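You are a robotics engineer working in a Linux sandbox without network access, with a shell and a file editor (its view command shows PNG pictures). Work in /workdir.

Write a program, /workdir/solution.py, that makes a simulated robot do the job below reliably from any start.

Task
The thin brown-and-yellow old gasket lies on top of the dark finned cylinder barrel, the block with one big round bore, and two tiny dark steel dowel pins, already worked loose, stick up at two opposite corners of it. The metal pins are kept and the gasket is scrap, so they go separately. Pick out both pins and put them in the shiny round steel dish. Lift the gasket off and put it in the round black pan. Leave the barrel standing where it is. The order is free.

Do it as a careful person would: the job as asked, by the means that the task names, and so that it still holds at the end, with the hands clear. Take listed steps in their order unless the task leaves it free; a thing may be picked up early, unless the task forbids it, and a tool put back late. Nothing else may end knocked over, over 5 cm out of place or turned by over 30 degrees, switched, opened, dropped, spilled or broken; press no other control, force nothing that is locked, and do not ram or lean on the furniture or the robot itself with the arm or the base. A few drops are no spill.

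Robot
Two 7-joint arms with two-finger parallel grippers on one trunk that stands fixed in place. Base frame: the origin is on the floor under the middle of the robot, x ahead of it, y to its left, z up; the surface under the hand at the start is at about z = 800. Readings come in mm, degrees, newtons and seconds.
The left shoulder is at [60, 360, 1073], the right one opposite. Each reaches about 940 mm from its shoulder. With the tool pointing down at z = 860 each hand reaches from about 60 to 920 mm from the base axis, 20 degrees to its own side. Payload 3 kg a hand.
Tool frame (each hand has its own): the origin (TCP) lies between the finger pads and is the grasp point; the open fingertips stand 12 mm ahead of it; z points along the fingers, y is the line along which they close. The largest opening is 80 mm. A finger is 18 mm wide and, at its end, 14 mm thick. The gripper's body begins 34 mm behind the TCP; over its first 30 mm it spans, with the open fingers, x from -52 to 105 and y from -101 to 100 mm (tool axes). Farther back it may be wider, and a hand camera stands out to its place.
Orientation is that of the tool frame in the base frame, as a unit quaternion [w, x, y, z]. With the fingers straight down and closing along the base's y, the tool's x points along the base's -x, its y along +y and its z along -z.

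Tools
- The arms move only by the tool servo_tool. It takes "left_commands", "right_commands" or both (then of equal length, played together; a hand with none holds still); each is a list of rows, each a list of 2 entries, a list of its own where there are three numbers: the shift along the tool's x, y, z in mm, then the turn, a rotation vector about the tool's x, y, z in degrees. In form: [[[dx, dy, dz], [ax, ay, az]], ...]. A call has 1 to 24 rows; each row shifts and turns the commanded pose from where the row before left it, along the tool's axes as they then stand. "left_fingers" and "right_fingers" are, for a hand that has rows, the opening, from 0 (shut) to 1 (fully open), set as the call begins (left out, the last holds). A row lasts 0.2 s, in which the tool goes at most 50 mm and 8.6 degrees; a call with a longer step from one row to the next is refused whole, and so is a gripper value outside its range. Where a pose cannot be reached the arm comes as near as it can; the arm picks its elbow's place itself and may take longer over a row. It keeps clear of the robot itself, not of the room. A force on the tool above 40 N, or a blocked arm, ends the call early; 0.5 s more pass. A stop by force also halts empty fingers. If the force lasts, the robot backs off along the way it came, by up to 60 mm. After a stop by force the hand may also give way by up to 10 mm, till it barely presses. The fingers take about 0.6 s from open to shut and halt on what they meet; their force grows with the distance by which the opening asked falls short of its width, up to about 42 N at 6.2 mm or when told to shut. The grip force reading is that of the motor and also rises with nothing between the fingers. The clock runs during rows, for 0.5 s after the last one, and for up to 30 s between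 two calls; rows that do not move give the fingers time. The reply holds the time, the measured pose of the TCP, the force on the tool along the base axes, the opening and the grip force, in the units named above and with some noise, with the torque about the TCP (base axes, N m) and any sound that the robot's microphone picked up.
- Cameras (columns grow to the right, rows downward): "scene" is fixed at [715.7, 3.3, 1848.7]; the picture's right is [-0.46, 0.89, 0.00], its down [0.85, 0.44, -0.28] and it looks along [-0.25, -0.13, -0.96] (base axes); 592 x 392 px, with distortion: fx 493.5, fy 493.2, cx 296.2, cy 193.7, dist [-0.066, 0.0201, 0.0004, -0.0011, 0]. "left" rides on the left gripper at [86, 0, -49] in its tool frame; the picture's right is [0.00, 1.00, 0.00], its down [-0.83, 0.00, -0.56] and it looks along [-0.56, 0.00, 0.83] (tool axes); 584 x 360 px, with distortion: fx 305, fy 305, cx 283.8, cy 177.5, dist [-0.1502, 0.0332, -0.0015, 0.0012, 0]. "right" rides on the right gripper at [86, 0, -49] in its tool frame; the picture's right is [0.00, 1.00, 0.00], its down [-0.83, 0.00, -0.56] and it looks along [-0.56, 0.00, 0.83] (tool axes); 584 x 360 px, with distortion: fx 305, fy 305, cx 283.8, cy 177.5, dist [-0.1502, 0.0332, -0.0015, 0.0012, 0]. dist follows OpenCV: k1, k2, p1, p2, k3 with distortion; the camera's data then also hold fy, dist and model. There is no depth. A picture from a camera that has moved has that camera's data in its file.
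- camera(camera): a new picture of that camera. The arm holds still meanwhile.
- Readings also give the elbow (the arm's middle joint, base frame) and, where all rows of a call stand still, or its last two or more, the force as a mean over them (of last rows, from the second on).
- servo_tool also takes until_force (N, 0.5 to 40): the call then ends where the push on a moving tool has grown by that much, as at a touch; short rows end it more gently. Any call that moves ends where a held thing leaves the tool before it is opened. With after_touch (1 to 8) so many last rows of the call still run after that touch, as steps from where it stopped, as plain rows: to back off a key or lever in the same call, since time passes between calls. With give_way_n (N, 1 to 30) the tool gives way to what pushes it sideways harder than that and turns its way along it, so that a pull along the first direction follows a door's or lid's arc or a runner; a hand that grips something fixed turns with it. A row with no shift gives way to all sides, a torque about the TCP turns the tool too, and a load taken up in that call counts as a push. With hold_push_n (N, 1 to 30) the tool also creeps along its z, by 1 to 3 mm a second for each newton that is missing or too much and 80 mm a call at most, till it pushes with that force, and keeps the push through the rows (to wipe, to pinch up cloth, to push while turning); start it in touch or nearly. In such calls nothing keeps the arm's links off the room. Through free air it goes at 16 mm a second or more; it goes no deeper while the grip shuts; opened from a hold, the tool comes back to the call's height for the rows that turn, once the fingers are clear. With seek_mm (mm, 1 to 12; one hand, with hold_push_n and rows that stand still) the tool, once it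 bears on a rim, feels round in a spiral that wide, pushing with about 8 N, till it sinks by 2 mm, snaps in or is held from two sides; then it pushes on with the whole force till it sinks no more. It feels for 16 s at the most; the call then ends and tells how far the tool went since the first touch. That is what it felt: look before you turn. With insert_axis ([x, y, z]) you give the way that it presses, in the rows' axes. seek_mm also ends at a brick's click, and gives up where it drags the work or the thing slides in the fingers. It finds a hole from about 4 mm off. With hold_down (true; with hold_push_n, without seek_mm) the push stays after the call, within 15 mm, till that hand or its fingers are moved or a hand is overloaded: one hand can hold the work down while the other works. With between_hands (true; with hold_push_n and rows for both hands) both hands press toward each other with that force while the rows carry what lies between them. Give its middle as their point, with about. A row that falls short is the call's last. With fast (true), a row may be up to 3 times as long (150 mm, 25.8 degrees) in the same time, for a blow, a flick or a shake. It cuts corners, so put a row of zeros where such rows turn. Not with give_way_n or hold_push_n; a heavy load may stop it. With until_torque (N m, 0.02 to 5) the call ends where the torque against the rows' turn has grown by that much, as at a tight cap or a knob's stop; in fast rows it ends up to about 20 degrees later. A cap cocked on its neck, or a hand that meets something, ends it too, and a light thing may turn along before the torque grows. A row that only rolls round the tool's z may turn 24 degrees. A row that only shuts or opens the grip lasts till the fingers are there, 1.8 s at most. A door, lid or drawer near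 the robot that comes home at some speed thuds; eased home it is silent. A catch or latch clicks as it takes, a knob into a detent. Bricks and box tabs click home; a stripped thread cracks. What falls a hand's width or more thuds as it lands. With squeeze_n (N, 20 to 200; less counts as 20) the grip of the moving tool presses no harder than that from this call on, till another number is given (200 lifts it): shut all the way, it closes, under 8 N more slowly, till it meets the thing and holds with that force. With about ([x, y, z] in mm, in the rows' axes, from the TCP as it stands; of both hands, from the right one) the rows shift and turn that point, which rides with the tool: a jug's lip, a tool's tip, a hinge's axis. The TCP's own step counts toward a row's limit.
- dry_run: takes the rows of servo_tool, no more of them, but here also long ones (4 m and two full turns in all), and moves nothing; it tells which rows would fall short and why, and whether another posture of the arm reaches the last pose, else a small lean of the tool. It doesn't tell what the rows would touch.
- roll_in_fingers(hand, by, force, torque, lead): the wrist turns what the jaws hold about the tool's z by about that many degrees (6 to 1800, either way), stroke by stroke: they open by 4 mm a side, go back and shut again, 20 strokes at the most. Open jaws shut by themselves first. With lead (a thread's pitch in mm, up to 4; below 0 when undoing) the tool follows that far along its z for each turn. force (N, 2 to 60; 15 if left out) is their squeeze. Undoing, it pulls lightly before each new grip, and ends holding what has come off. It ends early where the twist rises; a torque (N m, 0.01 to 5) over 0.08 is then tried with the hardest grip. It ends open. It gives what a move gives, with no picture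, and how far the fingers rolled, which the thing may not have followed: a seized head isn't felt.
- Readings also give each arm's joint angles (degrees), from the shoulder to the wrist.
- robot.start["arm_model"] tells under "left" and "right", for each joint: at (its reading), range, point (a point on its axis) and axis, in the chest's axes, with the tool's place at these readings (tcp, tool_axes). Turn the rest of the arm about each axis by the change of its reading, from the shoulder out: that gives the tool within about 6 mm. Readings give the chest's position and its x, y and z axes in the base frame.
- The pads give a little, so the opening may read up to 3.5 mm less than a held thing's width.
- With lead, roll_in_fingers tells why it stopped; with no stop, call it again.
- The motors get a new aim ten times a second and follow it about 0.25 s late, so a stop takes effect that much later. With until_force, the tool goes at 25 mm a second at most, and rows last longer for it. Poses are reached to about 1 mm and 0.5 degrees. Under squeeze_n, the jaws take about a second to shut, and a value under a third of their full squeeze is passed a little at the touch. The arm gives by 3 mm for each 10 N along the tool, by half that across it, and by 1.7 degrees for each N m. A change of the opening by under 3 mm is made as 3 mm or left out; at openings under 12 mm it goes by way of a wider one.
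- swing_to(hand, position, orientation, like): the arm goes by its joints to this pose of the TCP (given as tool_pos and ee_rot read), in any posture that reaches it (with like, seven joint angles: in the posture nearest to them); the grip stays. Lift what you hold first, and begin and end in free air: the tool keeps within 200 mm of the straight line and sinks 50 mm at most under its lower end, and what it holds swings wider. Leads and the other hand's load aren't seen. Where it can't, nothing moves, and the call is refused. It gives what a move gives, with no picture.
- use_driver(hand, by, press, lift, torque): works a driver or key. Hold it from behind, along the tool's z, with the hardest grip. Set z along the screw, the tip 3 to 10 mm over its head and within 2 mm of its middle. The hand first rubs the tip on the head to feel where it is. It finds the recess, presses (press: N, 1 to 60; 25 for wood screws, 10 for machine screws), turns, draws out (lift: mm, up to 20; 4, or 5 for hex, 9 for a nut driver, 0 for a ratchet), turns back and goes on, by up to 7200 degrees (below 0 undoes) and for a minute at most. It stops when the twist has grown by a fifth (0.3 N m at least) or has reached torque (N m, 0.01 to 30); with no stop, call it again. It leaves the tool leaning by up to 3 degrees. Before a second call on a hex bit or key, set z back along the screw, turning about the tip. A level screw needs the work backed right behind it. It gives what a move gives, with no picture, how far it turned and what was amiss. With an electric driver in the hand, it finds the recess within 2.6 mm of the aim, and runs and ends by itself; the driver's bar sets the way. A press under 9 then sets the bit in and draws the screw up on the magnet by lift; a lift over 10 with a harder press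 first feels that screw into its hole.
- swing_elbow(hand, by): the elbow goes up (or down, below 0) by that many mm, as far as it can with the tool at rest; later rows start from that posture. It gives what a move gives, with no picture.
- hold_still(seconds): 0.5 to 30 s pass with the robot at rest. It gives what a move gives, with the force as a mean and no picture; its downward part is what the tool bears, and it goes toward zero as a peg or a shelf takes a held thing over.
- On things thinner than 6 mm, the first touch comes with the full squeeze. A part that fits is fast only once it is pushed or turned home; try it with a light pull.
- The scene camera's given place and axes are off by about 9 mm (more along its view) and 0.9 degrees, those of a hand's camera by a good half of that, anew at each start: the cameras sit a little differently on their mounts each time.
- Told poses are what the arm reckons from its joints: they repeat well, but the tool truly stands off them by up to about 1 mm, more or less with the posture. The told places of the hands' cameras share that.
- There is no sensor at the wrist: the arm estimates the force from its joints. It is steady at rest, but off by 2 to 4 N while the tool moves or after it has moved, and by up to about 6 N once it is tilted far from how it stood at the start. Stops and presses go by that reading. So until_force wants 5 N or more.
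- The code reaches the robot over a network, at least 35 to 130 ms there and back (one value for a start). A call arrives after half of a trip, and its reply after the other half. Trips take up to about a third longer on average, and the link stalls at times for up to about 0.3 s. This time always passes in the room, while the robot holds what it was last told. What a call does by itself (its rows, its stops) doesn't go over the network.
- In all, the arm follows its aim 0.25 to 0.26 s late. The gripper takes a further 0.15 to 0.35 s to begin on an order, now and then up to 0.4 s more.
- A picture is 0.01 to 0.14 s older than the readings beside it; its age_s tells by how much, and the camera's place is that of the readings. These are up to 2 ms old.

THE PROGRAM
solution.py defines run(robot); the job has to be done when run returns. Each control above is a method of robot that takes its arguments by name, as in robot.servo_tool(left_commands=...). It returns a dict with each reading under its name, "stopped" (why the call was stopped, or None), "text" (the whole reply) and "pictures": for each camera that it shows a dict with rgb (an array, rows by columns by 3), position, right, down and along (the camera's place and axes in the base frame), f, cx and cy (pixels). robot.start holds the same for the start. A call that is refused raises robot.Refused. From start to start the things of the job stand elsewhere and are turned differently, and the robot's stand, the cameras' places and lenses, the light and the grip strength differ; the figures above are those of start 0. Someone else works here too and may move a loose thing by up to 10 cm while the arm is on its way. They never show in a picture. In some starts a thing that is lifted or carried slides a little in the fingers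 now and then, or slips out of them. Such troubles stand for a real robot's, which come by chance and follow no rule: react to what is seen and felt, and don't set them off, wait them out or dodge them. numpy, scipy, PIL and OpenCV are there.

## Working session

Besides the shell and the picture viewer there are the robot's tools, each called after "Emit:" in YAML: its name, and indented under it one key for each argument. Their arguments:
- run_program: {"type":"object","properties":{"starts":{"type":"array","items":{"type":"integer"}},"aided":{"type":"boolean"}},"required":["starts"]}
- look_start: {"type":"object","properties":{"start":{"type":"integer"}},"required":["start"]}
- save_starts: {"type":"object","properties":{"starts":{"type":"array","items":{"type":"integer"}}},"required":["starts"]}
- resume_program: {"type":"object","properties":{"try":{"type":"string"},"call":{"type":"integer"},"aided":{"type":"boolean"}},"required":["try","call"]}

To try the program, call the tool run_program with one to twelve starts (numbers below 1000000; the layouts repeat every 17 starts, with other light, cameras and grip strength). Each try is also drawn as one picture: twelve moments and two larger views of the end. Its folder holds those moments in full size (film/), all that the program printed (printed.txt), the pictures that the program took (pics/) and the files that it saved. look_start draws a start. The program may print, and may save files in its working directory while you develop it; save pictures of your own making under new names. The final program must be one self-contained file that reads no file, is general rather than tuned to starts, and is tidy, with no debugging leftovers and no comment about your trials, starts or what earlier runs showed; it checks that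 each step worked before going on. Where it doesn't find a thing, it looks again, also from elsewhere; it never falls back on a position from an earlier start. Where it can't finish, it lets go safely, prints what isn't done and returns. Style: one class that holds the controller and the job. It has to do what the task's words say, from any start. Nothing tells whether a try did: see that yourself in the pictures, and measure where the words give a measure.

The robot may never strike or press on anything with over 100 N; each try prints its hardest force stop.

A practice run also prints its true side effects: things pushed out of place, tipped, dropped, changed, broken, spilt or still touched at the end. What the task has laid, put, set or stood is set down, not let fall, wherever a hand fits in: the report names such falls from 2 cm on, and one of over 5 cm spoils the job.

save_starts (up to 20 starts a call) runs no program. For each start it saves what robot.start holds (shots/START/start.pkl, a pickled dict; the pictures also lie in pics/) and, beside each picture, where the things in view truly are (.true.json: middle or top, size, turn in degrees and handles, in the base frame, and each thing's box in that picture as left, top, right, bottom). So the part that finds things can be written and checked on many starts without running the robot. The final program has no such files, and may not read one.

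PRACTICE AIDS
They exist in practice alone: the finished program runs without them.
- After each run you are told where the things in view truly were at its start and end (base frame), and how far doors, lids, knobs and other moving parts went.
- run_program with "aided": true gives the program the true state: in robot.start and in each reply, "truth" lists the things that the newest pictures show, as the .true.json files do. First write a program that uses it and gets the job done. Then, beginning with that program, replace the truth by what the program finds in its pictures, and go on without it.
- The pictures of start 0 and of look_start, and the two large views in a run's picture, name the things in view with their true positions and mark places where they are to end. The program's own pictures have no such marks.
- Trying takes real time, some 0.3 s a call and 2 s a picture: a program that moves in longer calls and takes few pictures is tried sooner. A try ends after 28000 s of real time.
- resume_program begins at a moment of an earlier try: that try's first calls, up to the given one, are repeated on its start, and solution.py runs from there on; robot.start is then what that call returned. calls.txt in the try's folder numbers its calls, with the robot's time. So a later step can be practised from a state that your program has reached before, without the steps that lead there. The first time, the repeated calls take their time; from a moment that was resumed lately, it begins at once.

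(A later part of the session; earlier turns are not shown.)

```bash
cd /workdir && sed -n 1,380p solution.py
```

```text
"""Takes two dowel pins and a gasket off a cylinder barrel: pins to the steel dish, gasket to the black pan.

Lengths are in mm and angles in degrees, in the base frame unless said otherwise. The gasket's own
frame has its origin in the middle of the bore and its first axis toward the chain tunnel; a pose of
the gasket is (x, y, z of its upper face, turn). An edge is (its outward heading, its offset that way).
"""
from contextlib import suppress
from itertools import islice, product

import cv2
import numpy as np
from scipy.ndimage import gaussian_filter1d, maximum_filter
from scipy.optimize import least_squares
from scipy.signal import fftconvolve
from scipy.spatial.transform import Rotation, Slerp

TABLE = 800.0
BARREL_HEIGHT = 88.0
BARREL_BOX = ((-45.5, -56.0), (59.5, 52.0))
PIN_RADIUS, PIN_LENGTH = 4.0, 14.0
# Radius of the rim, its height, radius of the floor, its height.
VESSELS = {"dish": (74.5, 41.0, 63.0, 14.0), "pan": (74.5, 53.0, 60.0, 4.0)}

# The gasket's silver ring and its yellow beads: round ones as (u, v, radius), the others as lines.
RING_RADIUS = 26.4
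ROUND_BEADS = ((24, 26.5, 5.2), (24, -26.5, 5.2), (-24, 26.5, 5.2), (-24, -26.5, 5.2), (22, -41.1, 7))
LINE_BEADS = (
    ((13, -45.6), (10.3, -41.3), (8.4, -35.7), (1.6, -31.8), (-9.5, -31.4), (-18.4, -32.3), (-25, -34.7),
     (-30, -34.2), (-33, -31.7), (-35, -27.4), (-34.8, -23.3), (-33.2, -18.4), (-30.9, -15.2), (-29.4, -6.4),
     (-29.3, 6.5), (-30.2, 14.5), (-33.5, 20.7), (-34.5, 26.6), (-33.7, 30.4), (-30.5, 33.6), (-25.2, 34),
     (-14.5, 31.6), (1.5, 31.2), (10.4, 32.2), (27.4, 38.1), (37.4, 39.1), (49.4, 39)),
    ((57.3, 14.4), (58.5, 9.6), (62.6, 6.7), (64.1, 4), (64.4, -0.9), (62.6, -4.4), (59, -7.7), (57.2, -13)),
    ((50, -36), (38.3, -36.1), (34.5, -34.7), (33.1, -32), (33, 31.1), (34, 33.9), (36.6, 35.6), (50, 36)),
)
# What is alike on both faces: one half of the outline, the holes, and the lobes that the fingers can take.
HALF_OUTLINE = (((-30.3, 0), (-31, 14), (-36, 24), (-35, 31.5), (-30, 35.5), (-25, 35.5), (-14, 32.5), (4, 32.5)),
                ((35, 39.5), (51, 39.5), (58, 32), (58.5, 12), (66, 2)),
                ((35, 0), (35, 31), (37, 33.5), (50, 33.5), (52.5, 31), (52.5, 0)))
HOLES = ((0, 0, 27.7), (24, 26.5, 3.8), (24, -26.5, 3.8), (-24, 26.5, 3.8), (-24, -26.5, 3.8))
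GASKET_LOBES = ((-26, 25), (-26, -25), (40, 30), (40, -30), (55, 0))
GASKET_MIDDLE, GASKET_RADIUS, GASKET_THICKNESS = np.array([11.5, -1.5]), 57.0, 1.2

SIDE = {"left": 1, "right": -1}
SHOULDER = np.array([60.0, 360.0, 1073.0])
PLATE_FRONT, PLATE_TOP = 165.0, 730.0  # the plate that the arms stand on
PARKING = np.array([(420.0, 470.0, 1150.0), (500.0, 390.0, 1150.0), (520.0, 500.0, 1180.0), (420.0, 380.0, 1110.0)])
CAMERA_AT, CAMERA_ALONG = np.array([86.0, 0.0, -49.0]), np.array([-0.5623, 0.0, 0.8269])
FINGER_TIP = 12.7
FULL_OPENING, PIN_OPENING, GASKET_OPENING, DRAG_OPENING, EMPTY_OPENING = 80.0, 26.0, 30.0, 40.0, 0.15
# Parts of the hand as (half width along y, outline in x and z): body, wrist, side box, camera on its stalk.
HAND_PARTS = ((101, ((-32, -100), (-22, -34), (22, -34), (32, -100))),
              (46, ((-46, -150), (-46, -100), (46, -100), (46, -150))),
              (19, ((-53, -78), (-53, -39), (-22, -39))),
              (16, ((30, -83), (73, -61), (73, -53), (96, -37), (107, -55), (85, -72))))
FINGER_OUTLINE = ((0, -5), (0, FINGER_TIP), (14, FINGER_TIP), (14, -5), (27, -34))
# Joint angles that tell the arm's postures apart: one for pointing down, three for pointing ahead.
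DOWN_POSTURE = [0, -20, 0, 125, 0, 70, 0]
AHEAD_POSTURES = ([45, 20, -10, 125, -120, 35, 55], [-53, -67, 106, 160, -6, -25, 0], [-20, 20, 10, 125, 120, 35, -130])
TRAVEL_HEIGHT, SWING_HEIGHT = TABLE + 115, TABLE + 280

# Where to look for things, as (x, y, distance), and from which sides to look closely, as (inward yaw, pitch).
SURVEY = ((700, -40, 400), (680, -330, 460), (560, 250, 380), (450, -300, 360), (500, -10, 320), (700, 80, 320),
          (480, 420, 360), (720, -140, 300), (740, 400, 400), (620, -560, 380), (400, 150, 320))
VIEWS = ((-50, 22), (0, 0), (80, 0), (35, 15), (-40, 0), (40, -15), (0, -20), (-40, -20))

UP = np.array([0.0, 0.0, 1.0])
STILL = [[0, 0, 0], [0, 0, 0]]


class GasketJob:
    """Moves the arms, reads the pictures and does the job. A step that cannot be done raises RuntimeError."""

    def __init__(self, robot):
        self.robot, self.now = robot, robot.start
        self.mount = {hand: np.zeros(6) for hand in SIDE}
        self.marks, self.normals = self.marks_along(((0, 0, RING_RADIUS),) + ROUND_BEADS, LINE_BEADS)
        self.on_ring = np.linalg.norm(self.marks, axis=1) < RING_RADIUS + 0.1
        self.body = np.vstack([self.prism(*part) for part in HAND_PARTS])
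        self.barrel = None  # the pose of the gasket where it belongs on the barrel
        self.gasket = None
        self.vessels = {}
        self.table_edge = None
        self.standing = []  # feet of the pins that stand on the barrel
        self.in_dish = []  # places of the pins in the dish, from its middle
        self.lost_at = []  # places where a pin left the fingers, the latest first
        self.likenesses = []  # places where the gasket's marks look like a pin
        self.missed = []  # places where the fingers found no pin

    # ------------------------------------------------------------------ poses: (position, axes as columns)

    @staticmethod
    def level(heading):
        return np.array([np.cos(np.radians(heading)), np.sin(np.radians(heading)), 0.0])

    @staticmethod
    def pointing_down(yaw, pitch=0.0):
        """With no yaw the camera is on the robot's side; pitch lifts it and turns the fingers under it."""
        return Rotation.from_euler("ZY", [yaw, 180 + pitch], degrees=True).as_matrix()

    def pointing_ahead(self, hand, heading, slope):
        """One finger above the other, sloping down along the heading, with the camera on the outer side."""
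        along = np.cos(np.radians(slope)) * self.level(heading) - np.sin(np.radians(slope)) * UP
        across = SIDE[hand] * self.level(heading + 90)
        return np.column_stack([across, np.cross(along, across), along])

    @staticmethod
    def yaws(hand, yaw, period):
        """The yaws a period apart that the wrist can take, the easiest first."""
        strain = lambda angle: abs(angle + 35 * SIDE[hand])
        return sorted((angle for angle in yaw + np.arange(-360, 361, period) if strain(angle) <= 100), key=strain)

    @staticmethod
    def bearing(hand, point):
        """The heading from the hand's shoulder to a point."""
        return np.degrees(np.arctan2(point[1] - SIDE[hand] * SHOULDER[1], point[0] - SHOULDER[0]))

    def pose(self, hand):
        return (np.array(self.now[f"{hand}_tool_pos"], float),
                Rotation.from_quat(np.roll(self.now[f"{hand}_ee_rot"], -1)).as_matrix())

    # ------------------------------------------------------------------ room for the hand

    @staticmethod
    def points_along(corners, spacing):
        corners = np.array(corners, float)
        legs = [np.linspace(a, b, int(np.linalg.norm(b - a) / spacing) + 2)[1:] for a, b in zip(corners, corners[1:])]
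        return np.vstack([corners[0]] + legs)

    def prism(self, half_width, outline):
        return np.array([(x, y, z) for x, z in self.points_along(outline, 7)
                         for y in np.linspace(-half_width, half_width, half_width // 4 + 2)])

    def finger_points(self, opening):
        finger = self.prism(9, FINGER_OUTLINE)[:, (1, 0, 2)] + (0, opening / 2, 0)
        return np.vstack([finger, finger * (1, -1, 1)])

    def floor(self, name):
        """The middle of a vessel's floor."""
        return np.append(self.vessels[name][:2], TABLE + VESSELS[name][3])

    def beyond(self, edge, points):
        """How far points lie outside an edge."""
        return points[..., :2] @ self.level(edge[0])[:2] - edge[1]

    def over_barrel(self, points, margin):
        uv = self.to_gasket(self.barrel, points)
        return np.all((uv > np.array(BARREL_BOX[0]) - margin) & (uv < np.array(BARREL_BOX[1]) + margin), -1)

    def relief(self, points, margin=0.0):
        """The height of the highest known thing within the margin of each point."""
        distance = lambda middle: np.linalg.norm(points[..., :2] - middle[:2], axis=-1)
        height = np.full(points.shape[:-1], TABLE)
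        if self.table_edge is not None:
            height = np.where(self.beyond(self.table_edge, points) > margin,
                              np.where(points[..., 0] < PLATE_FRONT + margin, PLATE_TOP, 0), height)
        for name, middle in self.vessels.items():
            rim, rim_height, floor, floor_height = VESSELS[name]
            inside = TABLE + np.interp(distance(middle) + margin, (floor, rim - 3), (floor_height, rim_height))
            height = np.where(distance(middle) < rim + 2 + margin, inside, height)
        if self.barrel is not None:
            height = np.where(self.over_barrel(points, margin), self.barrel[2], height)
        for foot in self.standing:
            height = np.where(distance(foot) < PIN_RADIUS + margin, foot[2] + PIN_LENGTH, height)
        return height

    def gap(self, pose, tool_points, margin=5.0):
        """The least height of these points of the hand over the known things."""
        points = pose[0] + tool_points @ pose[1].T
        return np.min(points[:, 2] - self.relief(points, margin))

    def has_room(self, pose, opening, tight=False):
        """Whether the fingers at most touch what is under them, and the body is clear or, if tight, does the same."""
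        margin, least = (2.5, -3) if tight else (5.0, 4)
        return (self.gap(pose, self.body, margin) > least
                and self.gap(pose, self.finger_points(opening), margin / 2) > -4)

    # ------------------------------------------------------------------ moving

    def rows(self, hand, poses, step, turn):
        """Rows that lead straight from the hand's present pose through these poses."""
        rows, (position, axes) = [], self.pose(hand)
        for end, end_axes in poses:
            rotation = Rotation.from_matrix(axes.T @ end_axes).as_rotvec(degrees=True)
            count = int(np.ceil(max(np.linalg.norm(end - position) / step, np.linalg.norm(rotation) / turn, 0.01)))
            for index in range(count):
                turned = axes @ Rotation.from_rotvec(rotation * index / count, degrees=True).as_matrix()
                rows.append([((end - position) @ turned / count).tolist(), (rotation / count).tolist()])
            position, axes = end, end_axes
        return rows

    def reaches(self, hand, poses):
        reply = self.robot.dry_run(**{f"{hand}_commands": self.rows(hand, poses, 4000, 360)})
        return "every row is in reach" in reply["text"]

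    def play(self, hand, rows, opening=None, **options):
        """Plays rows until they end or the robot stops them. True if they all ran."""
        if opening is not None:
            options[f"{hand}_fingers"] = opening / FULL_OPENING
        for first in range(0, len(rows), 24):
            self.now = self.robot.servo_tool(**{f"{hand}_commands": rows[first:first + 24]}, **options)
            if self.now["stopped"]:
                return False
        return True

    def follow(self, hand, poses, step=40.0, opening=None, **options):
        """Moves through the poses. True if the hand arrived at the last one."""
        ran = self.play(hand, self.rows(hand, poses, step, 8.0), opening, **options)
        position, axes = self.pose(hand)
        askew = np.degrees(Rotation.from_matrix(axes.T @ poses[-1][1]).magnitude())
        return ran and np.linalg.norm(position - poses[-1][0]) < 5 and askew < 3

    def shift(self, hand, by, step=15.0):
        position, axes = self.pose(hand)
        return self.follow(hand, [(position + by, axes)], step)

    def grip(self, hand, opening):
        self.play(hand, [STILL] * 4, opening, squeeze_n=20)

    def turning(self, hand, pose, count):
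        """So many axes from the hand's to those of a pose. A wide turn goes by the middle of the wrist's range."""
        stages = [self.pose(hand)[1], pose[1]]
        if Rotation.from_matrix(stages[0].T @ stages[1]).magnitude() > np.radians(100):
            stages.insert(1, self.pointing_down(self.bearing(hand, pose[0])))
        return Slerp(np.linspace(0, 1, len(stages)), Rotation.from_matrix(stages))(np.linspace(0, 1, count)).as_matrix()

    def safe_height(self, axes):
        """The height of the TCP at which the whole hand passes over everything on the table."""
        return TRAVEL_HEIGHT - np.min(np.vstack([self.body, self.finger_points(FULL_OPENING)]) @ axes[2])

    def way_over(self, hand, pose):
        """Poses that lead to this one at a safe height."""
        stages = zip(np.linspace(self.pose(hand)[0], pose[0], 5), self.turning(hand, pose, 5))
        return [(np.append(point[:2], max(point[2], self.safe_height(axes))), axes) for point, axes in stages] + [pose]

    def travel(self, hand, pose, opening=None):
        """Goes to a pose over the things on the table. False, without moving, where it is out of reach."""
        way = self.way_over(hand, pose)
        return self.reaches(hand, way) and self.follow(hand, way, opening=opening)

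    def swing(self, hand, pose, posture):
        """Rises, and goes by the joints to a pose high over the table. True if the arm could."""
        self.shift(hand, UP * max(SWING_HEIGHT - self.pose(hand)[0][2], 0), 30.0)
        try:
            self.now = self.robot.swing_to(hand=hand, position=pose[0].tolist(), like=posture,
                                           orientation=np.roll(Rotation.from_matrix(pose[1]).as_quat(), 1).tolist())
        except self.robot.Refused:
            return False
        return not self.now["stopped"]

    def park(self, hand):
        """Takes the hand out of the way, to the first parking place that the arm finds a way to."""
        poses = [(place * (1, SIDE[hand], 1), self.pointing_down(-20 * SIDE[hand])) for place in PARKING]
        position, axes = self.pose(hand)
        if np.linalg.norm(position - poses[0][0]) < 20:
            return
        wrist_is_down = abs(self.now[f"{hand}_joint angles"][4]) < 60 and axes[2, 2] < -0.85
        if not (wrist_is_down and self.travel(hand, poses[0])
                or any(self.swing(hand, pose, DOWN_POSTURE) for pose in poses)):
            raise RuntimeError(f"the {hand} hand cannot get out of the way")

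    def work_with(self, hand):
        self.park("left" if hand == "right" else "right")

    def lower(self, hand, position, past=0.0, ease=2.5):
        """Lowers the hand to a position, or so far past it, and eases off where it touches on the way.

        Gives whether it touched, and how far above the position it came to rest.
        """
        axes = self.pose(hand)[1]
        for _ in range(2):
            if self.follow(hand, [(position + 5 * UP, axes)], 5.0, until_force=6):
                self.follow(hand, [(position - past * UP, axes)], 1.5, until_force=5)
            touched, height = bool(self.now["stopped"]), self.pose(hand)[0][2] - position[2]
            if touched and ease:
                self.shift(hand, ease * UP)
            if height < 6:
                break
        return touched, height

    # ------------------------------------------------------------------ pictures

    @staticmethod
    def prepare(picture, camera):
        """Adds a picture's grey and yellow channels and its camera's nominal axes."""
        rgb = picture["rgb"].astype(np.float32)
        left, _, right = np.linalg.svd(np.array([picture["right"], picture["down"], picture["along"]]).T)
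        balanced = rgb * (rgb.mean() / rgb.mean((0, 1)))
        return dict(picture, camera=camera, axes=left @ right, grey=rgb.mean(2),
                    yellow=balanced[..., :2].mean(2) - balanced[..., 2])

    def camera_pose(self, picture, mount=None):
        mount = self.mount[picture["camera"]] if mount is None else mount
        axes = picture["axes"]
        return picture["position"] + axes @ mount[:3], axes @ Rotation.from_rotvec(mount[3:], degrees=True).as_matrix()

    def project(self, picture, points):
        """The pixels of points, and which of them the picture shows clear of the fingers."""
        origin, axes = self.camera_pose(picture)
        local = (points - origin) @ axes
        depth = np.maximum(local[..., 2], 1.0)
        x, y = local[..., 0] / depth, local[..., 1] / depth
        k1, k2, p1, p2, k3 = picture["dist"]
        r2 = np.minimum(x * x + y * y, 4.0)
        gain = 1 + r2 * (k1 + r2 * (k2 + r2 * k3))
        column = picture["f"] * (x * gain + 2 * p1 * x * y + p2 * (r2 + 2 * x * x)) + picture["cx"]
        row = picture["fy"] * (y * gain + p1 * (r2 + 2 * y * y) + 2 * p2 * x * y) + picture["cy"]
        rows, columns = picture["grey"].shape
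        shown = (r2 < 2.5) & (column > 1) & (column < columns - 2) & (row > 1) & (row < rows - 2)
        if picture["camera"] != "scene":
            shown &= y < 0.29
        return column.astype(np.float32), row.astype(np.float32), shown

    def sample(self, picture, channel, points):
        """A channel's values at a two-dimensional array of points, and which of them are shown."""
        column, row, shown = self.project(picture, points)
        return cv2.remap(picture[channel], column, row, cv2.INTER_LINEAR, borderMode=cv2.BORDER_REPLICATE), shown

    @staticmethod
    def grid(middle, z, half, step):
        """A level square of points; rows run along x and columns along y."""
        offsets = step * np.arange(-round(half / step), round(half / step) + 1)
        x, y = np.meshgrid(middle[0] + offsets, middle[1] + offsets, indexing="ij")
        return np.stack([x, y, np.full_like(x, z)], -1)

    @staticmethod
    def edge_field(grey, shown, blur=1.0, floor=0.02):
        """Each pixel's edge as a complex number: twice its direction, and up to 1 for its clearness."""
        smooth = np.log(cv2.GaussianBlur(grey, (0, 0), blur) + 15)
        along_x, along_y = np.gradient(smooth)
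        return (along_x + 1j * along_y) ** 2 / (along_x ** 2 + along_y ** 2 + floor ** 2) * shown

    @staticmethod
    def peaks(score, spacing, least, count):
        """The indices of the highest local maxima, the best first."""
        found = np.argwhere((score == maximum_filter(score, spacing)) & (score > least))
        return sorted(map(tuple, found), key=lambda index: -score[index])[:count]

    def circle_support(self, picture, middle, z, half, step, radius):
        """For each point of a grid, how well the picture's edges bear out a level circle round it."""
        pad = step * round(radius / step + 4)
        grey, shown = self.sample(picture, "grey", self.grid(middle, z, step * round(half / step) + pad, step))
        offsets = self.grid((0, 0), 0, pad, step) @ (1, 1j, 0)
        ring = np.exp(-0.5 * ((np.abs(offsets) - radius) / (1.3 * step)) ** 2)
        ring /= ring.sum()
        support = fftconvolve(self.edge_field(grey, shown), ring * np.exp(-2j * np.angle(offsets)), "valid").real
        return support / np.maximum(fftconvolve(shown.astype(float), ring, "valid"), 0.6)

    # ------------------------------------------------------------------ finding the gasket

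    def bore_hints(self, picture, middle, half):
        """Places at the barrel's height, off the known vessels, that show a ring round something dark."""
        square = (middle, TABLE + BARREL_HEIGHT, half, 2.0)
        points = self.grid(*square)
        grey, shown = self.sample(picture, "grey", points)
        dark = cv2.blur((shown & (grey < 0.35 * np.median(grey[shown]))).astype(np.float32), (15, 15))
        score = self.circle_support(picture, *square, RING_RADIUS) * dark * (self.relief(points, 25.0) == TABLE)
        return [points[index] for index in self.peaks(score, 31, 0.42, 2)]

    @staticmethod
    def marks_along(circles, lines):
        """Points along circles and lines of the gasket, and their normals."""
        points, normals = [], []
        for u, v, radius in circles:
            angles = np.linspace(0, 2 * np.pi, int(2.5 * radius), endpoint=False)
            normals.append(np.column_stack([np.cos(angles), np.sin(angles)]))
            points.append((u, v) + radius * normals[-1])
        for line in lines:
            for start, end in zip(np.array(line[:-1]), np.array(line[1:])):
                length = np.linalg.norm(end - start)
                count = max(1, round(length / 2.5))
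                points.append(start + np.outer((np.arange(count) + 0.5) / count, end - start))
                normals.append(np.tile([end[1] - start[1], start[0] - end[0]], (count, 1)) / length)
        return np.vstack(points), np.vstack(normals)

    @staticmethod
    def from_gasket(pose, uv):
        uv = np.asarray(uv, float)
        cos, sin = np.cos(np.radians(pose[3])), np.sin(np.radians(pose[3]))
        u, v = uv[..., 0], uv[..., 1]
        return np.stack([pose[0] + cos * u - sin * v, pose[1] + sin * u + cos * v, pose[2] + 0 * u], -1)
```

```bash
cd /workdir && sed -n 380,780p solution.py
```

```text
        return np.stack([pose[0] + cos * u - sin * v, pose[1] + sin * u + cos * v, pose[2] + 0 * u], -1)

    @staticmethod
    def to_gasket(pose, points):
        cos, sin = np.cos(np.radians(pose[3])), np.sin(np.radians(pose[3]))
        return (np.asarray(points)[..., :2] - pose[:2]) @ np.array([[cos, -sin], [sin, cos]])

    def trace_gasket(self, picture, pose, reach):
        """Seeks each mark across its line. Gives the marks found, their rays and their offsets."""
        offsets = np.arange(-reach - 3, reach + 3.01, 0.1)
        across = self.from_gasket(pose, self.marks[:, None] + offsets[:, None] * self.normals[:, None])
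        yellow, shown = self.sample(picture, "yellow", across)
        grey, _ = self.sample(picture, "grey", across)
        ridges = np.where(self.on_ring[:, None], -gaussian_filter1d(grey, 11, order=2) * 11 ** 2,
                          -gaussian_filter1d(yellow, 6, order=2) * 6 ** 2)[:, 30:-30]
        best, strength = ridges.argmax(1), ridges.max(1)
        usual = np.where(self.on_ring, np.median(strength[self.on_ring]), np.median(strength[~self.on_ring]))
        found = np.flatnonzero(shown.all(1) & (best > 0) & (best < ridges.shape[1] - 1) & (strength > 0.4 * usual))
        origin, axes = self.camera_pose(picture)
        return found, (across[found, best[found] + 30] - origin) @ axes, offsets[best[found] + 30]

    def misfit(self, picture, trace, pose, mount=None):
        """How far the traced rays pass beside the marks of a gasket at this pose."""
        found, rays, _ = trace
        origin, axes = self.camera_pose(picture, mount)
        rays = rays @ axes.T
        hits = origin + rays * ((pose[2] - origin[2]) / rays[:, 2:])
        return ((self.to_gasket(pose, hits) - self.marks[found]) * self.normals[found]).sum(1)

    def fit_gasket(self, picture, pose, z, slack):
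        """Refines a rough pose. Gives it, the share of the marks that fit, and their trace."""
        for reach in (2.5, 1.5, 1.5):
            trace = self.trace_gasket(picture, pose, reach)
            if len(trace[0]) < 40:
                return pose, 0.0, trace
            misfit = lambda p: self.misfit(picture, trace, p)
            pose = least_squares(lambda p: np.append(misfit(p), 0.3 * (p[2] - z) / (slack + 0.01)), pose,
                                 loss="soft_l1", f_scale=0.3).x
        return pose, np.sum(np.abs(misfit(pose)) < 0.6) / len(self.marks), trace

    def rings(self, picture, middle, z, half):
        """The middles of the clearest circles of the ring's size at the height z."""
        square = (middle, z, half, 1.0)
        support = self.circle_support(picture, *square, RING_RADIUS)
        return [self.grid(*square)[index] for index in self.peaks(support, 9, 0.15, 4)]

    def find_outline(self, picture, middle, z, half):
        """The pose at which the gasket's outline shows best, whichever face is up, and how clearly it does."""
        best = (None, 0.0)
        outline = [np.multiply(line, (1, side)) for line in HALF_OUTLINE for side in (1, -1)]
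        marks, normals = self.marks_along(HOLES, outline)
        shifts = self.grid((0, 0), 0, 3, 1).reshape(-1, 1, 3)
        for circle in self.rings(picture, middle, z, half):
            field = self.edge_field(*self.sample(picture, "grey", self.grid(circle, z, 75, 1.0)))
            for turn in np.arange(-180, 180, 2.0):
                rows, columns, _ = np.round(shifts + self.from_gasket((75, 75, 0, turn), marks)).astype(int).T
                across = np.angle(normals @ (1, 1j)) + np.radians(turn)
                clearness = (np.exp(-2j * across) @ field[rows, columns]).real / len(marks)
                if clearness.max() > best[1]:
                    best = (np.append(circle + shifts[clearness.argmax(), 0], turn), clearness.max())
        return best

    def find_gasket(self, picture, middle, z, half, slack=0.0):
        """The best fit of a gasket that lies level within slack of the height z: (pose, share, trace)."""
        best = (None, 0.0, None)
        origin, _ = self.camera_pose(picture)
        turns = np.arange(-180, 180, 2.0)
        beads = np.array([self.from_gasket((0, 0, 0, turn), self.marks[~self.on_ring]) for turn in turns])
        yellow = picture["yellow"]
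        ridges = dict(picture, yellow=np.clip(yellow - cv2.GaussianBlur(yellow, (0, 0), 3), -4, 4))
        for circle in self.rings(picture, middle, z, half):
            centres = [circle + shift + rise * (origin - circle) / (origin[2] - z)
                       for shift in self.grid((0, 0), 0, 1.5, 1.5).reshape(-1, 3)
                       for rise in np.unique(slack * np.linspace(-1, 1, 7))]
            scores = np.array([np.prod(self.sample(ridges, "yellow", centre + beads), 0).mean(1) for centre in centres])
            centre, turn = np.unravel_index(scores.argmax(), scores.shape)
            rough = np.append(centres[centre], turns[turn])
            best = max(best, self.fit_gasket(picture, rough, z, slack), key=lambda fit: fit[1])
            if best[1] > 0.65:
                break
        return best

    def spot_gasket(self, picture, middle, z, half, slack=0.0):
        """The gasket's pose and how well it fits. Off the barrel it may lie face down, so its outline counts too."""
        fits = [self.find_gasket(picture, middle, z, half, slack)[:2]]
        if z < TABLE + 20:
            fits.append(self.find_outline(picture, middle, z, half))
        return max(fits, key=lambda fit: fit[1])

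    def calibrate(self, pictures, fits):
        """Corrects one camera's mount by its several views of the gasket, and gives the gasket's pose.

        Each view may be off by itself, as the arm's reckoning is. Also gives the worst view's share of
        fitting marks, which is low where the gasket moved between the views.
        """
        camera, traces = pictures[0]["camera"], [fit[2] for fit in fits]
        spread = np.concatenate([[3.5, 3.5, 7, 0.35, 0.35, 0.35], np.tile([0.4, 0.4, 0.4, 0.1], len(fits))])
        guess = np.concatenate([fits[0][0], self.mount[camera], np.zeros(4 * len(fits))])

        def errors(p):
            misfits = np.concatenate([self.misfit(picture, trace, p[:4] + own, p[4:10])
                                      for picture, trace, own in zip(pictures, traces, p[10:].reshape(-1, 4))])
            return np.append(2 * misfits / (1 + (misfits / 0.3) ** 2) ** 0.35, p[4:] / spread)

        for _ in range(2):
            guess = least_squares(errors, guess).x
            self.mount[camera] = guess[4:10]
            traces = [self.trace_gasket(picture, guess[:4], 2.0) for picture in pictures]
        return guess[:4], min(np.sum(np.abs(trace[2]) < 1.2) / len(self.marks) for trace in traces)

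    # ------------------------------------------------------------------ finding vessels, edges and pins

    def find_vessel(self, picture, name, middle, half):
        """The middle of the dish's or the pan's rim, or None: rim and floor show, with light or dark between."""
        rim, height, floor, floor_height = VESSELS[name]
        support = (self.circle_support(picture, middle, TABLE + height, half, 2.0, rim)
                   + self.circle_support(picture, middle, TABLE + floor_height, half, 2.0, floor))
        spokes = np.array([self.level(heading) for heading in range(0, 360, 5)])
        for index in self.peaks(support, 61, 0.85 if name == "dish" else 1.1, 4):
            centre = self.grid(middle, TABLE + height, half, 2.0)[index]
            around = lambda radii: self.sample(picture, "grey", centre + radii[:, None, None] * spokes)
            inside, inside_shown = around(np.arange(5, 71, 3.0))
            outside, outside_shown = around(np.arange(85, 125, 4.0))
            if inside_shown.mean() > 0.2 and outside_shown.mean() > 0.1:
                lightness = np.median(inside[inside_shown]) / np.median(outside[outside_shown])
                if lightness > 0.75 if name == "dish" else lightness < 0.55:
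                    return centre
        return None

    def find_table_edge(self, pictures, middle, half):
        """The straight edge across the robot's front that all views show at the table's height, and how clearly."""
        best = (None, 0.0)
        for outward in np.arange(174, 186.1, 0.5):
            points = self.from_gasket((*middle[:2], TABLE, outward), self.grid((0, 0), 0, half, 1.0))
            clearness = []
            for picture in pictures:
                grey, shown = self.sample(picture, "grey", points)
                slope = gaussian_filter1d(np.log(grey + 15), 1.2, 0, order=1)
                line = np.abs(np.sum(shown * slope / np.hypot(slope, 0.01), 1)) / np.maximum(shown.sum(1), 0.6 * half)
                clearness.append(gaussian_filter1d(line, 1.5))
            score = np.min(clearness, 0)
            if score.max() > best[1]:
                best = ((outward, points[score.argmax(), 0] @ self.level(outward)), score.max())
        return best

    def sample_in_sight(self, picture, points):
        """The grey values at a grid of points, and which of them show past the barrel and the vessels."""
        grey, shown = self.sample(picture, "grey", points)
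        origin, _ = self.camera_pose(picture)
        coarse = points[::4, ::4, None]
        rays = coarse + (origin - coarse) * np.arange(0, BARREL_HEIGHT, 5)[:, None] / (origin[2] - coarse[..., 2:])
        clear = np.all(self.relief(rays, 4.0) < rays[..., 2], -1)
        return grey, shown & np.kron(clear, np.ones((4, 4), bool))[:len(points), :len(points)]

    def standing_scores(self, picture, points, step):
        """How much each point looks like a pin's upper end: a dark hole in a ring that is lighter all round."""
        grey, shown = self.sample_in_sight(picture, points)
        grey = np.log(grey + 10)
        hole = cv2.GaussianBlur(grey, (0, 0), 1.2 / step)
        ring = cv2.GaussianBlur(cv2.dilate(grey, np.ones((3, 3))), (0, 0), 0.5 / step)
        shifts = np.round(3.5 / step * np.exp(2j * np.pi * np.arange(12) / 12))
        rises = np.sort([np.roll(ring, (int(shift.real), int(shift.imag)), (0, 1)) for shift in shifts], 0) - hole
        return np.where(shown, np.arcsinh(rises[1] / 0.25), np.nan)

    def lying_scores(self, picture, points, step, turns):
        """For each turn, how much each point looks like a lying pin: stripes that stop at two ends."""
        grey, shown = self.sample_in_sight(picture, points)
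        field = self.edge_field(grey, shown, 1.0, 0.03)
        offsets = self.grid((0, 0), 0, 16, step)
        scores = []
        for turn in turns:
            along, across = np.abs(self.to_gasket(np.array([0, 0, 0, turn]), offsets)).transpose(2, 0, 1)
            lengthwise = -(field * np.exp(-2j * np.radians(turn))).real
            body, ends = (along < 6) & (across < 4.5), (np.abs(along - 7) < 1.1) & (across < 3)
            beyond, beside = (np.abs(along - 12) < 3) & (across < 4.5), (along < 6) & (np.abs(across - 8) < 2)
            mean = lambda image, zone: cv2.filter2D(image.astype(np.float32), -1, zone / zone.sum())
            stripes = np.maximum(lengthwise, 0)
            scores.append(mean(lengthwise, body) - 0.5 * mean(lengthwise, ends)
                          - 0.6 * mean(stripes, beyond) - 0.4 * mean(stripes, beside))
        return np.where(shown, np.array(scores) / 0.35, np.nan)

    def find_pins(self, pictures, middle, z, half):
        """Pins on a surface at the height z, as (score, foot, turn): the turn is None where one stands.

        A score of 1 is a clear pin. It counts the mean and the worst of the views that show the place.
        """
        def agreed(scores):
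            scores = np.ma.masked_invalid(scores)
            enough = scores.count(0) >= min(2, len(pictures))
            return np.where(enough, ((scores.mean(0) + scores.min(0)) / 2).filled(0), 0)

        step, turns = 0.5, np.arange(0, 180, 15)
        feet = self.grid(middle, z, half + 16, step)
        standing = agreed([self.standing_scores(picture, feet + PIN_LENGTH * UP, step) for picture in pictures])
        lying = agreed([self.lying_scores(picture, feet + PIN_RADIUS * UP, step, turns) for picture in pictures])
        score = np.maximum(standing, lying.max(0)) * (np.abs(feet - feet.mean((0, 1))).max(2) <= half)
        turn = turns[lying.argmax(0)]
        return [(score[index], feet[index], None if standing[index] >= score[index] else turn[index])
                for index in self.peaks(score, int(17 / step), 0.3, 8)]

    # ------------------------------------------------------------------ looking

    def picture(self, hand):
        self.play(hand, [STILL])
        return self.prepare(self.robot.camera(camera=hand)["pictures"][hand], hand)

    def look(self, hand, target, distance, axes):
        """A picture of the target from that distance, or from as near as is safe. None if out of reach."""
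        position = np.array(target[:3], float) - axes @ (distance * CAMERA_ALONG + CAMERA_AT)
        sight = axes @ CAMERA_ALONG
        position += sight * max(self.safe_height(axes) - position[2], 0) / sight[2]
        return self.picture(hand) if self.travel(hand, (position, axes), FULL_OPENING) else None

    def views(self, hand, target, distance, count=3, first=0):
        """Pictures of the target from different sides. An arm that reaches too few starts afresh from its rest."""
        for afresh in (False, True):
            if afresh:
                self.park(hand)
            pictures = (self.look(hand, target, distance, self.pointing_down(-SIDE[hand] * yaw, pitch))
                        for yaw, pitch in VIEWS[first:] + VIEWS[:first])
            pictures = list(islice(filter(None, pictures), count))
            if len(pictures) >= (1 if afresh else min(count, 2)):
                return pictures
        raise RuntimeError(f"the {hand} hand cannot look at {np.round(target[:3])}")

    def survey(self):
        """Looks over the table from more and more places until the barrel, the dish and the pan are found."""
        for x, y, distance in SURVEY:
            hand = "left" if y > 0 else "right"
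            self.work_with(hand)
            picture, = self.views(hand, (x, y, TABLE), distance, count=1, first=3)
            hints = {name: self.find_vessel(picture, name, (x, y), 380) for name in VESSELS if name not in self.vessels}
            for name, hint in hints.items():
                if hint is not None:
                    self.vessels[name] = hint
                    if not self.see_vessel(hand, name):
                        del self.vessels[name]
            if self.barrel is None and any(self.see_gasket(hand, hint, slack=12)
                                           for hint in self.bore_hints(picture, (x, y), 330)):
                self.barrel = self.gasket
            if self.barrel is not None and len(self.vessels) == len(VESSELS):
                return
        missing = [name for name in VESSELS if name not in self.vessels] + ["barrel"] * (self.barrel is None)
        raise RuntimeError("not found: the " + " and the ".join(missing))

    def locate_vessel(self, name, pictures):
        """Takes a vessel's place from the first of the pictures that shows it near where it was. True if one does."""
        for picture in pictures:
            found = self.find_vessel(picture, name, self.vessels[name], 130)
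            if found is not None:
                self.vessels[name] = found
                return True
        return False

    def see_vessel(self, hand, name):
        """Finds a vessel again, from farther and farther."""
        return self.locate_vessel(name, (self.views(hand, self.vessels[name], distance, count=1, first=first)[0]
                                         for distance, first in ((250, 3), (310, 4), (380, 5))))

    def pictures_around(self, hand):
        """Pictures from above and around where the hand is. It keeps its axes and its load."""
        position, axes = self.pose(hand)
        position[2] = max(position[2], TABLE + 160)
        for offset in [np.zeros(3)] + [80 * self.level(heading) for heading in range(0, 360, 60)]:
            if self.travel(hand, (position + offset, axes)):
                yield self.picture(hand)

    def vessel_stays(self, hand, name):
        """Whether two pictures from where the hand is, a second apart, show a vessel in its known place.

        Where they do not, its new place is sought.
        """
        for pause in (0, 4):
            self.play(hand, [STILL] * pause)
            known = self.vessels[name]
            if not self.locate_vessel(name, [self.picture(hand)]):
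                self.locate_vessel(name, self.pictures_around(hand))
                return False
            if np.linalg.norm(self.vessels[name] - known) > 5:
                return False
        return True

    def see_gasket(self, hand, near, half=60, slack=0.0):
        """Finds the gasket lying level near a place, at that place's height."""
        for first in (1, 3):
            picture, = self.views(hand, near, 170 + half / 2, count=1, first=first)
            pose, share = self.spot_gasket(picture, near, near[2], half, slack)
            if share > 0.55:
                self.gasket = pose
                return True
        return False

    def seek_gasket(self, hand, near):
        """Finds the gasket that was lost near a place, on the table or back on the barrel."""
        offsets = [np.zeros(3)] * 2 + [150 * self.level(heading) for heading in range(0, 360, 90)]
        for index, offset in enumerate(offsets):
            with suppress(RuntimeError):
                place = np.append((near + offset)[:2], TABLE)
                picture, = self.views(hand, place, 300, count=1, first=(3 + index) % 6)
                for z in (TABLE + GASKET_THICKNESS, self.barrel[2]):
                    pose, share = self.spot_gasket(picture, place, z, 160)
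                    if share > 0.4 and self.see_gasket(hand, pose):
                        return True
        return False

    def see_table_edge(self, hand):
        """Finds the table's edge between the robot and the nearest of the things."""
        nearest = min(thing[0] for thing in (self.barrel, self.gasket, *self.vessels.values()))
        middle = np.array([(PLATE_FRONT + nearest) / 2, 60.0 * SIDE[hand], TABLE])
        for first in (0, 3):
            edge, clearness = self.find_table_edge(self.views(hand, middle, 300, first=first), middle,
                                                   max(nearest - middle[0], 100))
            if clearness > 0.6:
                self.table_edge = edge
                return
        raise RuntimeError("the table's edge is not seen")

    def inspect_barrel(self, hand):
        """Measures the barrel by its gasket, and this hand's camera with it. Gives the pictures."""
        for attempt in range(4):
            pictures = self.views(hand, self.barrel, 160, first=attempt)
            fits = [self.find_gasket(picture, self.barrel, self.barrel[2], 110, slack=12) for picture in pictures]
            good = [(picture, fit) for picture, fit in zip(pictures, fits) if fit[1] > 0.5]
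            if len(good) >= 2:
                mount = self.mount[hand]
                pose, share = self.calibrate(*zip(*good))
                if share > 0.45 and np.linalg.norm(pose[:2] - self.barrel[:2]) < 25:
                    self.barrel = self.gasket = pose
                    return pictures
                self.mount[hand] = mount
            self.barrel = good[-1][1][0] if good else None
            if not good:
                self.survey()
                self.work_with(hand)
        raise RuntimeError("the barrel cannot be measured")

    # ------------------------------------------------------------------ the pins

    def holds_pin(self, hand):
        return 4.5 < self.now[f"{hand}_grip_width"] < PIN_LENGTH + 3

    def untried(self, pins):
        """Those pins at places that have not been gripped in vain twice."""
        return [pin for pin in pins if sum(np.linalg.norm(pin[1] - place) < 8 for place in self.missed) < 2]

    def pin_on_barrel(self, hand):
        """The clearest pin on the barrel. What else looks like one while both are accounted for is noted."""
        pictures, self.standing = self.inspect_barrel(hand), []
        pins = self.find_pins(pictures, self.from_gasket(self.barrel, GASKET_MIDDLE), self.barrel[2], 60)
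        pins = [pin for pin in pins if self.over_barrel(pin[1], 0)]
        self.standing = [foot for score, foot, turn in pins if turn is None and score > 1.5]
        if len(self.standing) + len(self.in_dish) == 2:
            self.likenesses += [foot for score, foot, _ in pins if score <= 1.5]
        least = lambda foot: 1.5 if any(np.linalg.norm(foot - place) < 6 for place in self.likenesses) else 0.9
        return next((pin for pin in self.untried(pins) if pin[0] > least(pin[1])), None)

    def dish_is_full(self, hand, first):
        """Looks where the dish shows pins. True if it shows both."""
        if not self.see_vessel(hand, "dish"):
            raise RuntimeError("the dish is gone")
        floor = self.floor("dish")
        pins = self.find_pins(self.views(hand, floor, 190, first=first), floor, floor[2], 62)
        self.in_dish = [foot - floor for score, foot, _ in pins
                        if score > 0.8 and np.linalg.norm(foot - floor) < 62][:2]
        return len(self.in_dish) == 2

    def stray_pin(self, hand, middle, first):
        """A pin on the table or in the pan around a place: hints from a wide view, checked from close by."""
        wide = self.views(hand, np.append(middle[:2], TABLE), 270, count=1, first=first)
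        hints = [foot for score, foot, _ in self.untried(self.find_pins(wide, middle, TABLE, 130))
                 if score > 0.8 and self.relief(foot) < TABLE + 8 and foot[0] > PLATE_FRONT + 60]
        for hint in hints[:3]:
            with suppress(RuntimeError):
                pins = self.untried(self.find_pins(self.views(hand, hint, 190), hint, float(self.relief(hint)), 20))
                if pins and pins[0][0] > 0.7:
                    return pins[0]
        return None

    def pins_to_try(self, hand, just_lost):
        """Pins outside the dish, from the likeliest places on. A place is seen afresh after each grip in vain."""
        if just_lost:
            yield from iter(lambda: self.stray_pin(hand, self.lost_at[0], 3), None)
        if (just_lost or len(self.in_dish) == 2) and self.dish_is_full(hand, 0):
            return
        yield from iter(lambda: self.pin_on_barrel(hand), None)
        if self.dish_is_full(hand, 3):
            return
        offsets = [np.zeros(3)] * 3 + [170 * self.level(heading) for heading in range(0, 360, 45)]
        for (index, offset), centre in product(enumerate(offsets), self.lost_at[:2] or [self.barrel[:3]]):
            with suppress(RuntimeError):
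                yield from iter(lambda: self.stray_pin(hand, centre + offset, 2 * index % len(VIEWS)), None)
        raise RuntimeError("a pin is not to be found, or lies where the fingers cannot take it")

    def pin_poses(self, hand, foot, turn):
        """Poses with room at which the fingertips touch down on both sides of a pin, the easiest first."""
        def effort(choice):
            yaw, pitch, off_middle, tight = choice
            strain = abs((yaw - self.bearing(hand, foot) + 180) % 360 - 180)
            askew = 0 if turn is None else abs((yaw - turn + 90) % 180 - 90)
            return 0.15 * strain + min(3 * askew, 15 + 3 * (90 - askew)) + abs(pitch) + 5 * abs(off_middle) + 40 * tight
```

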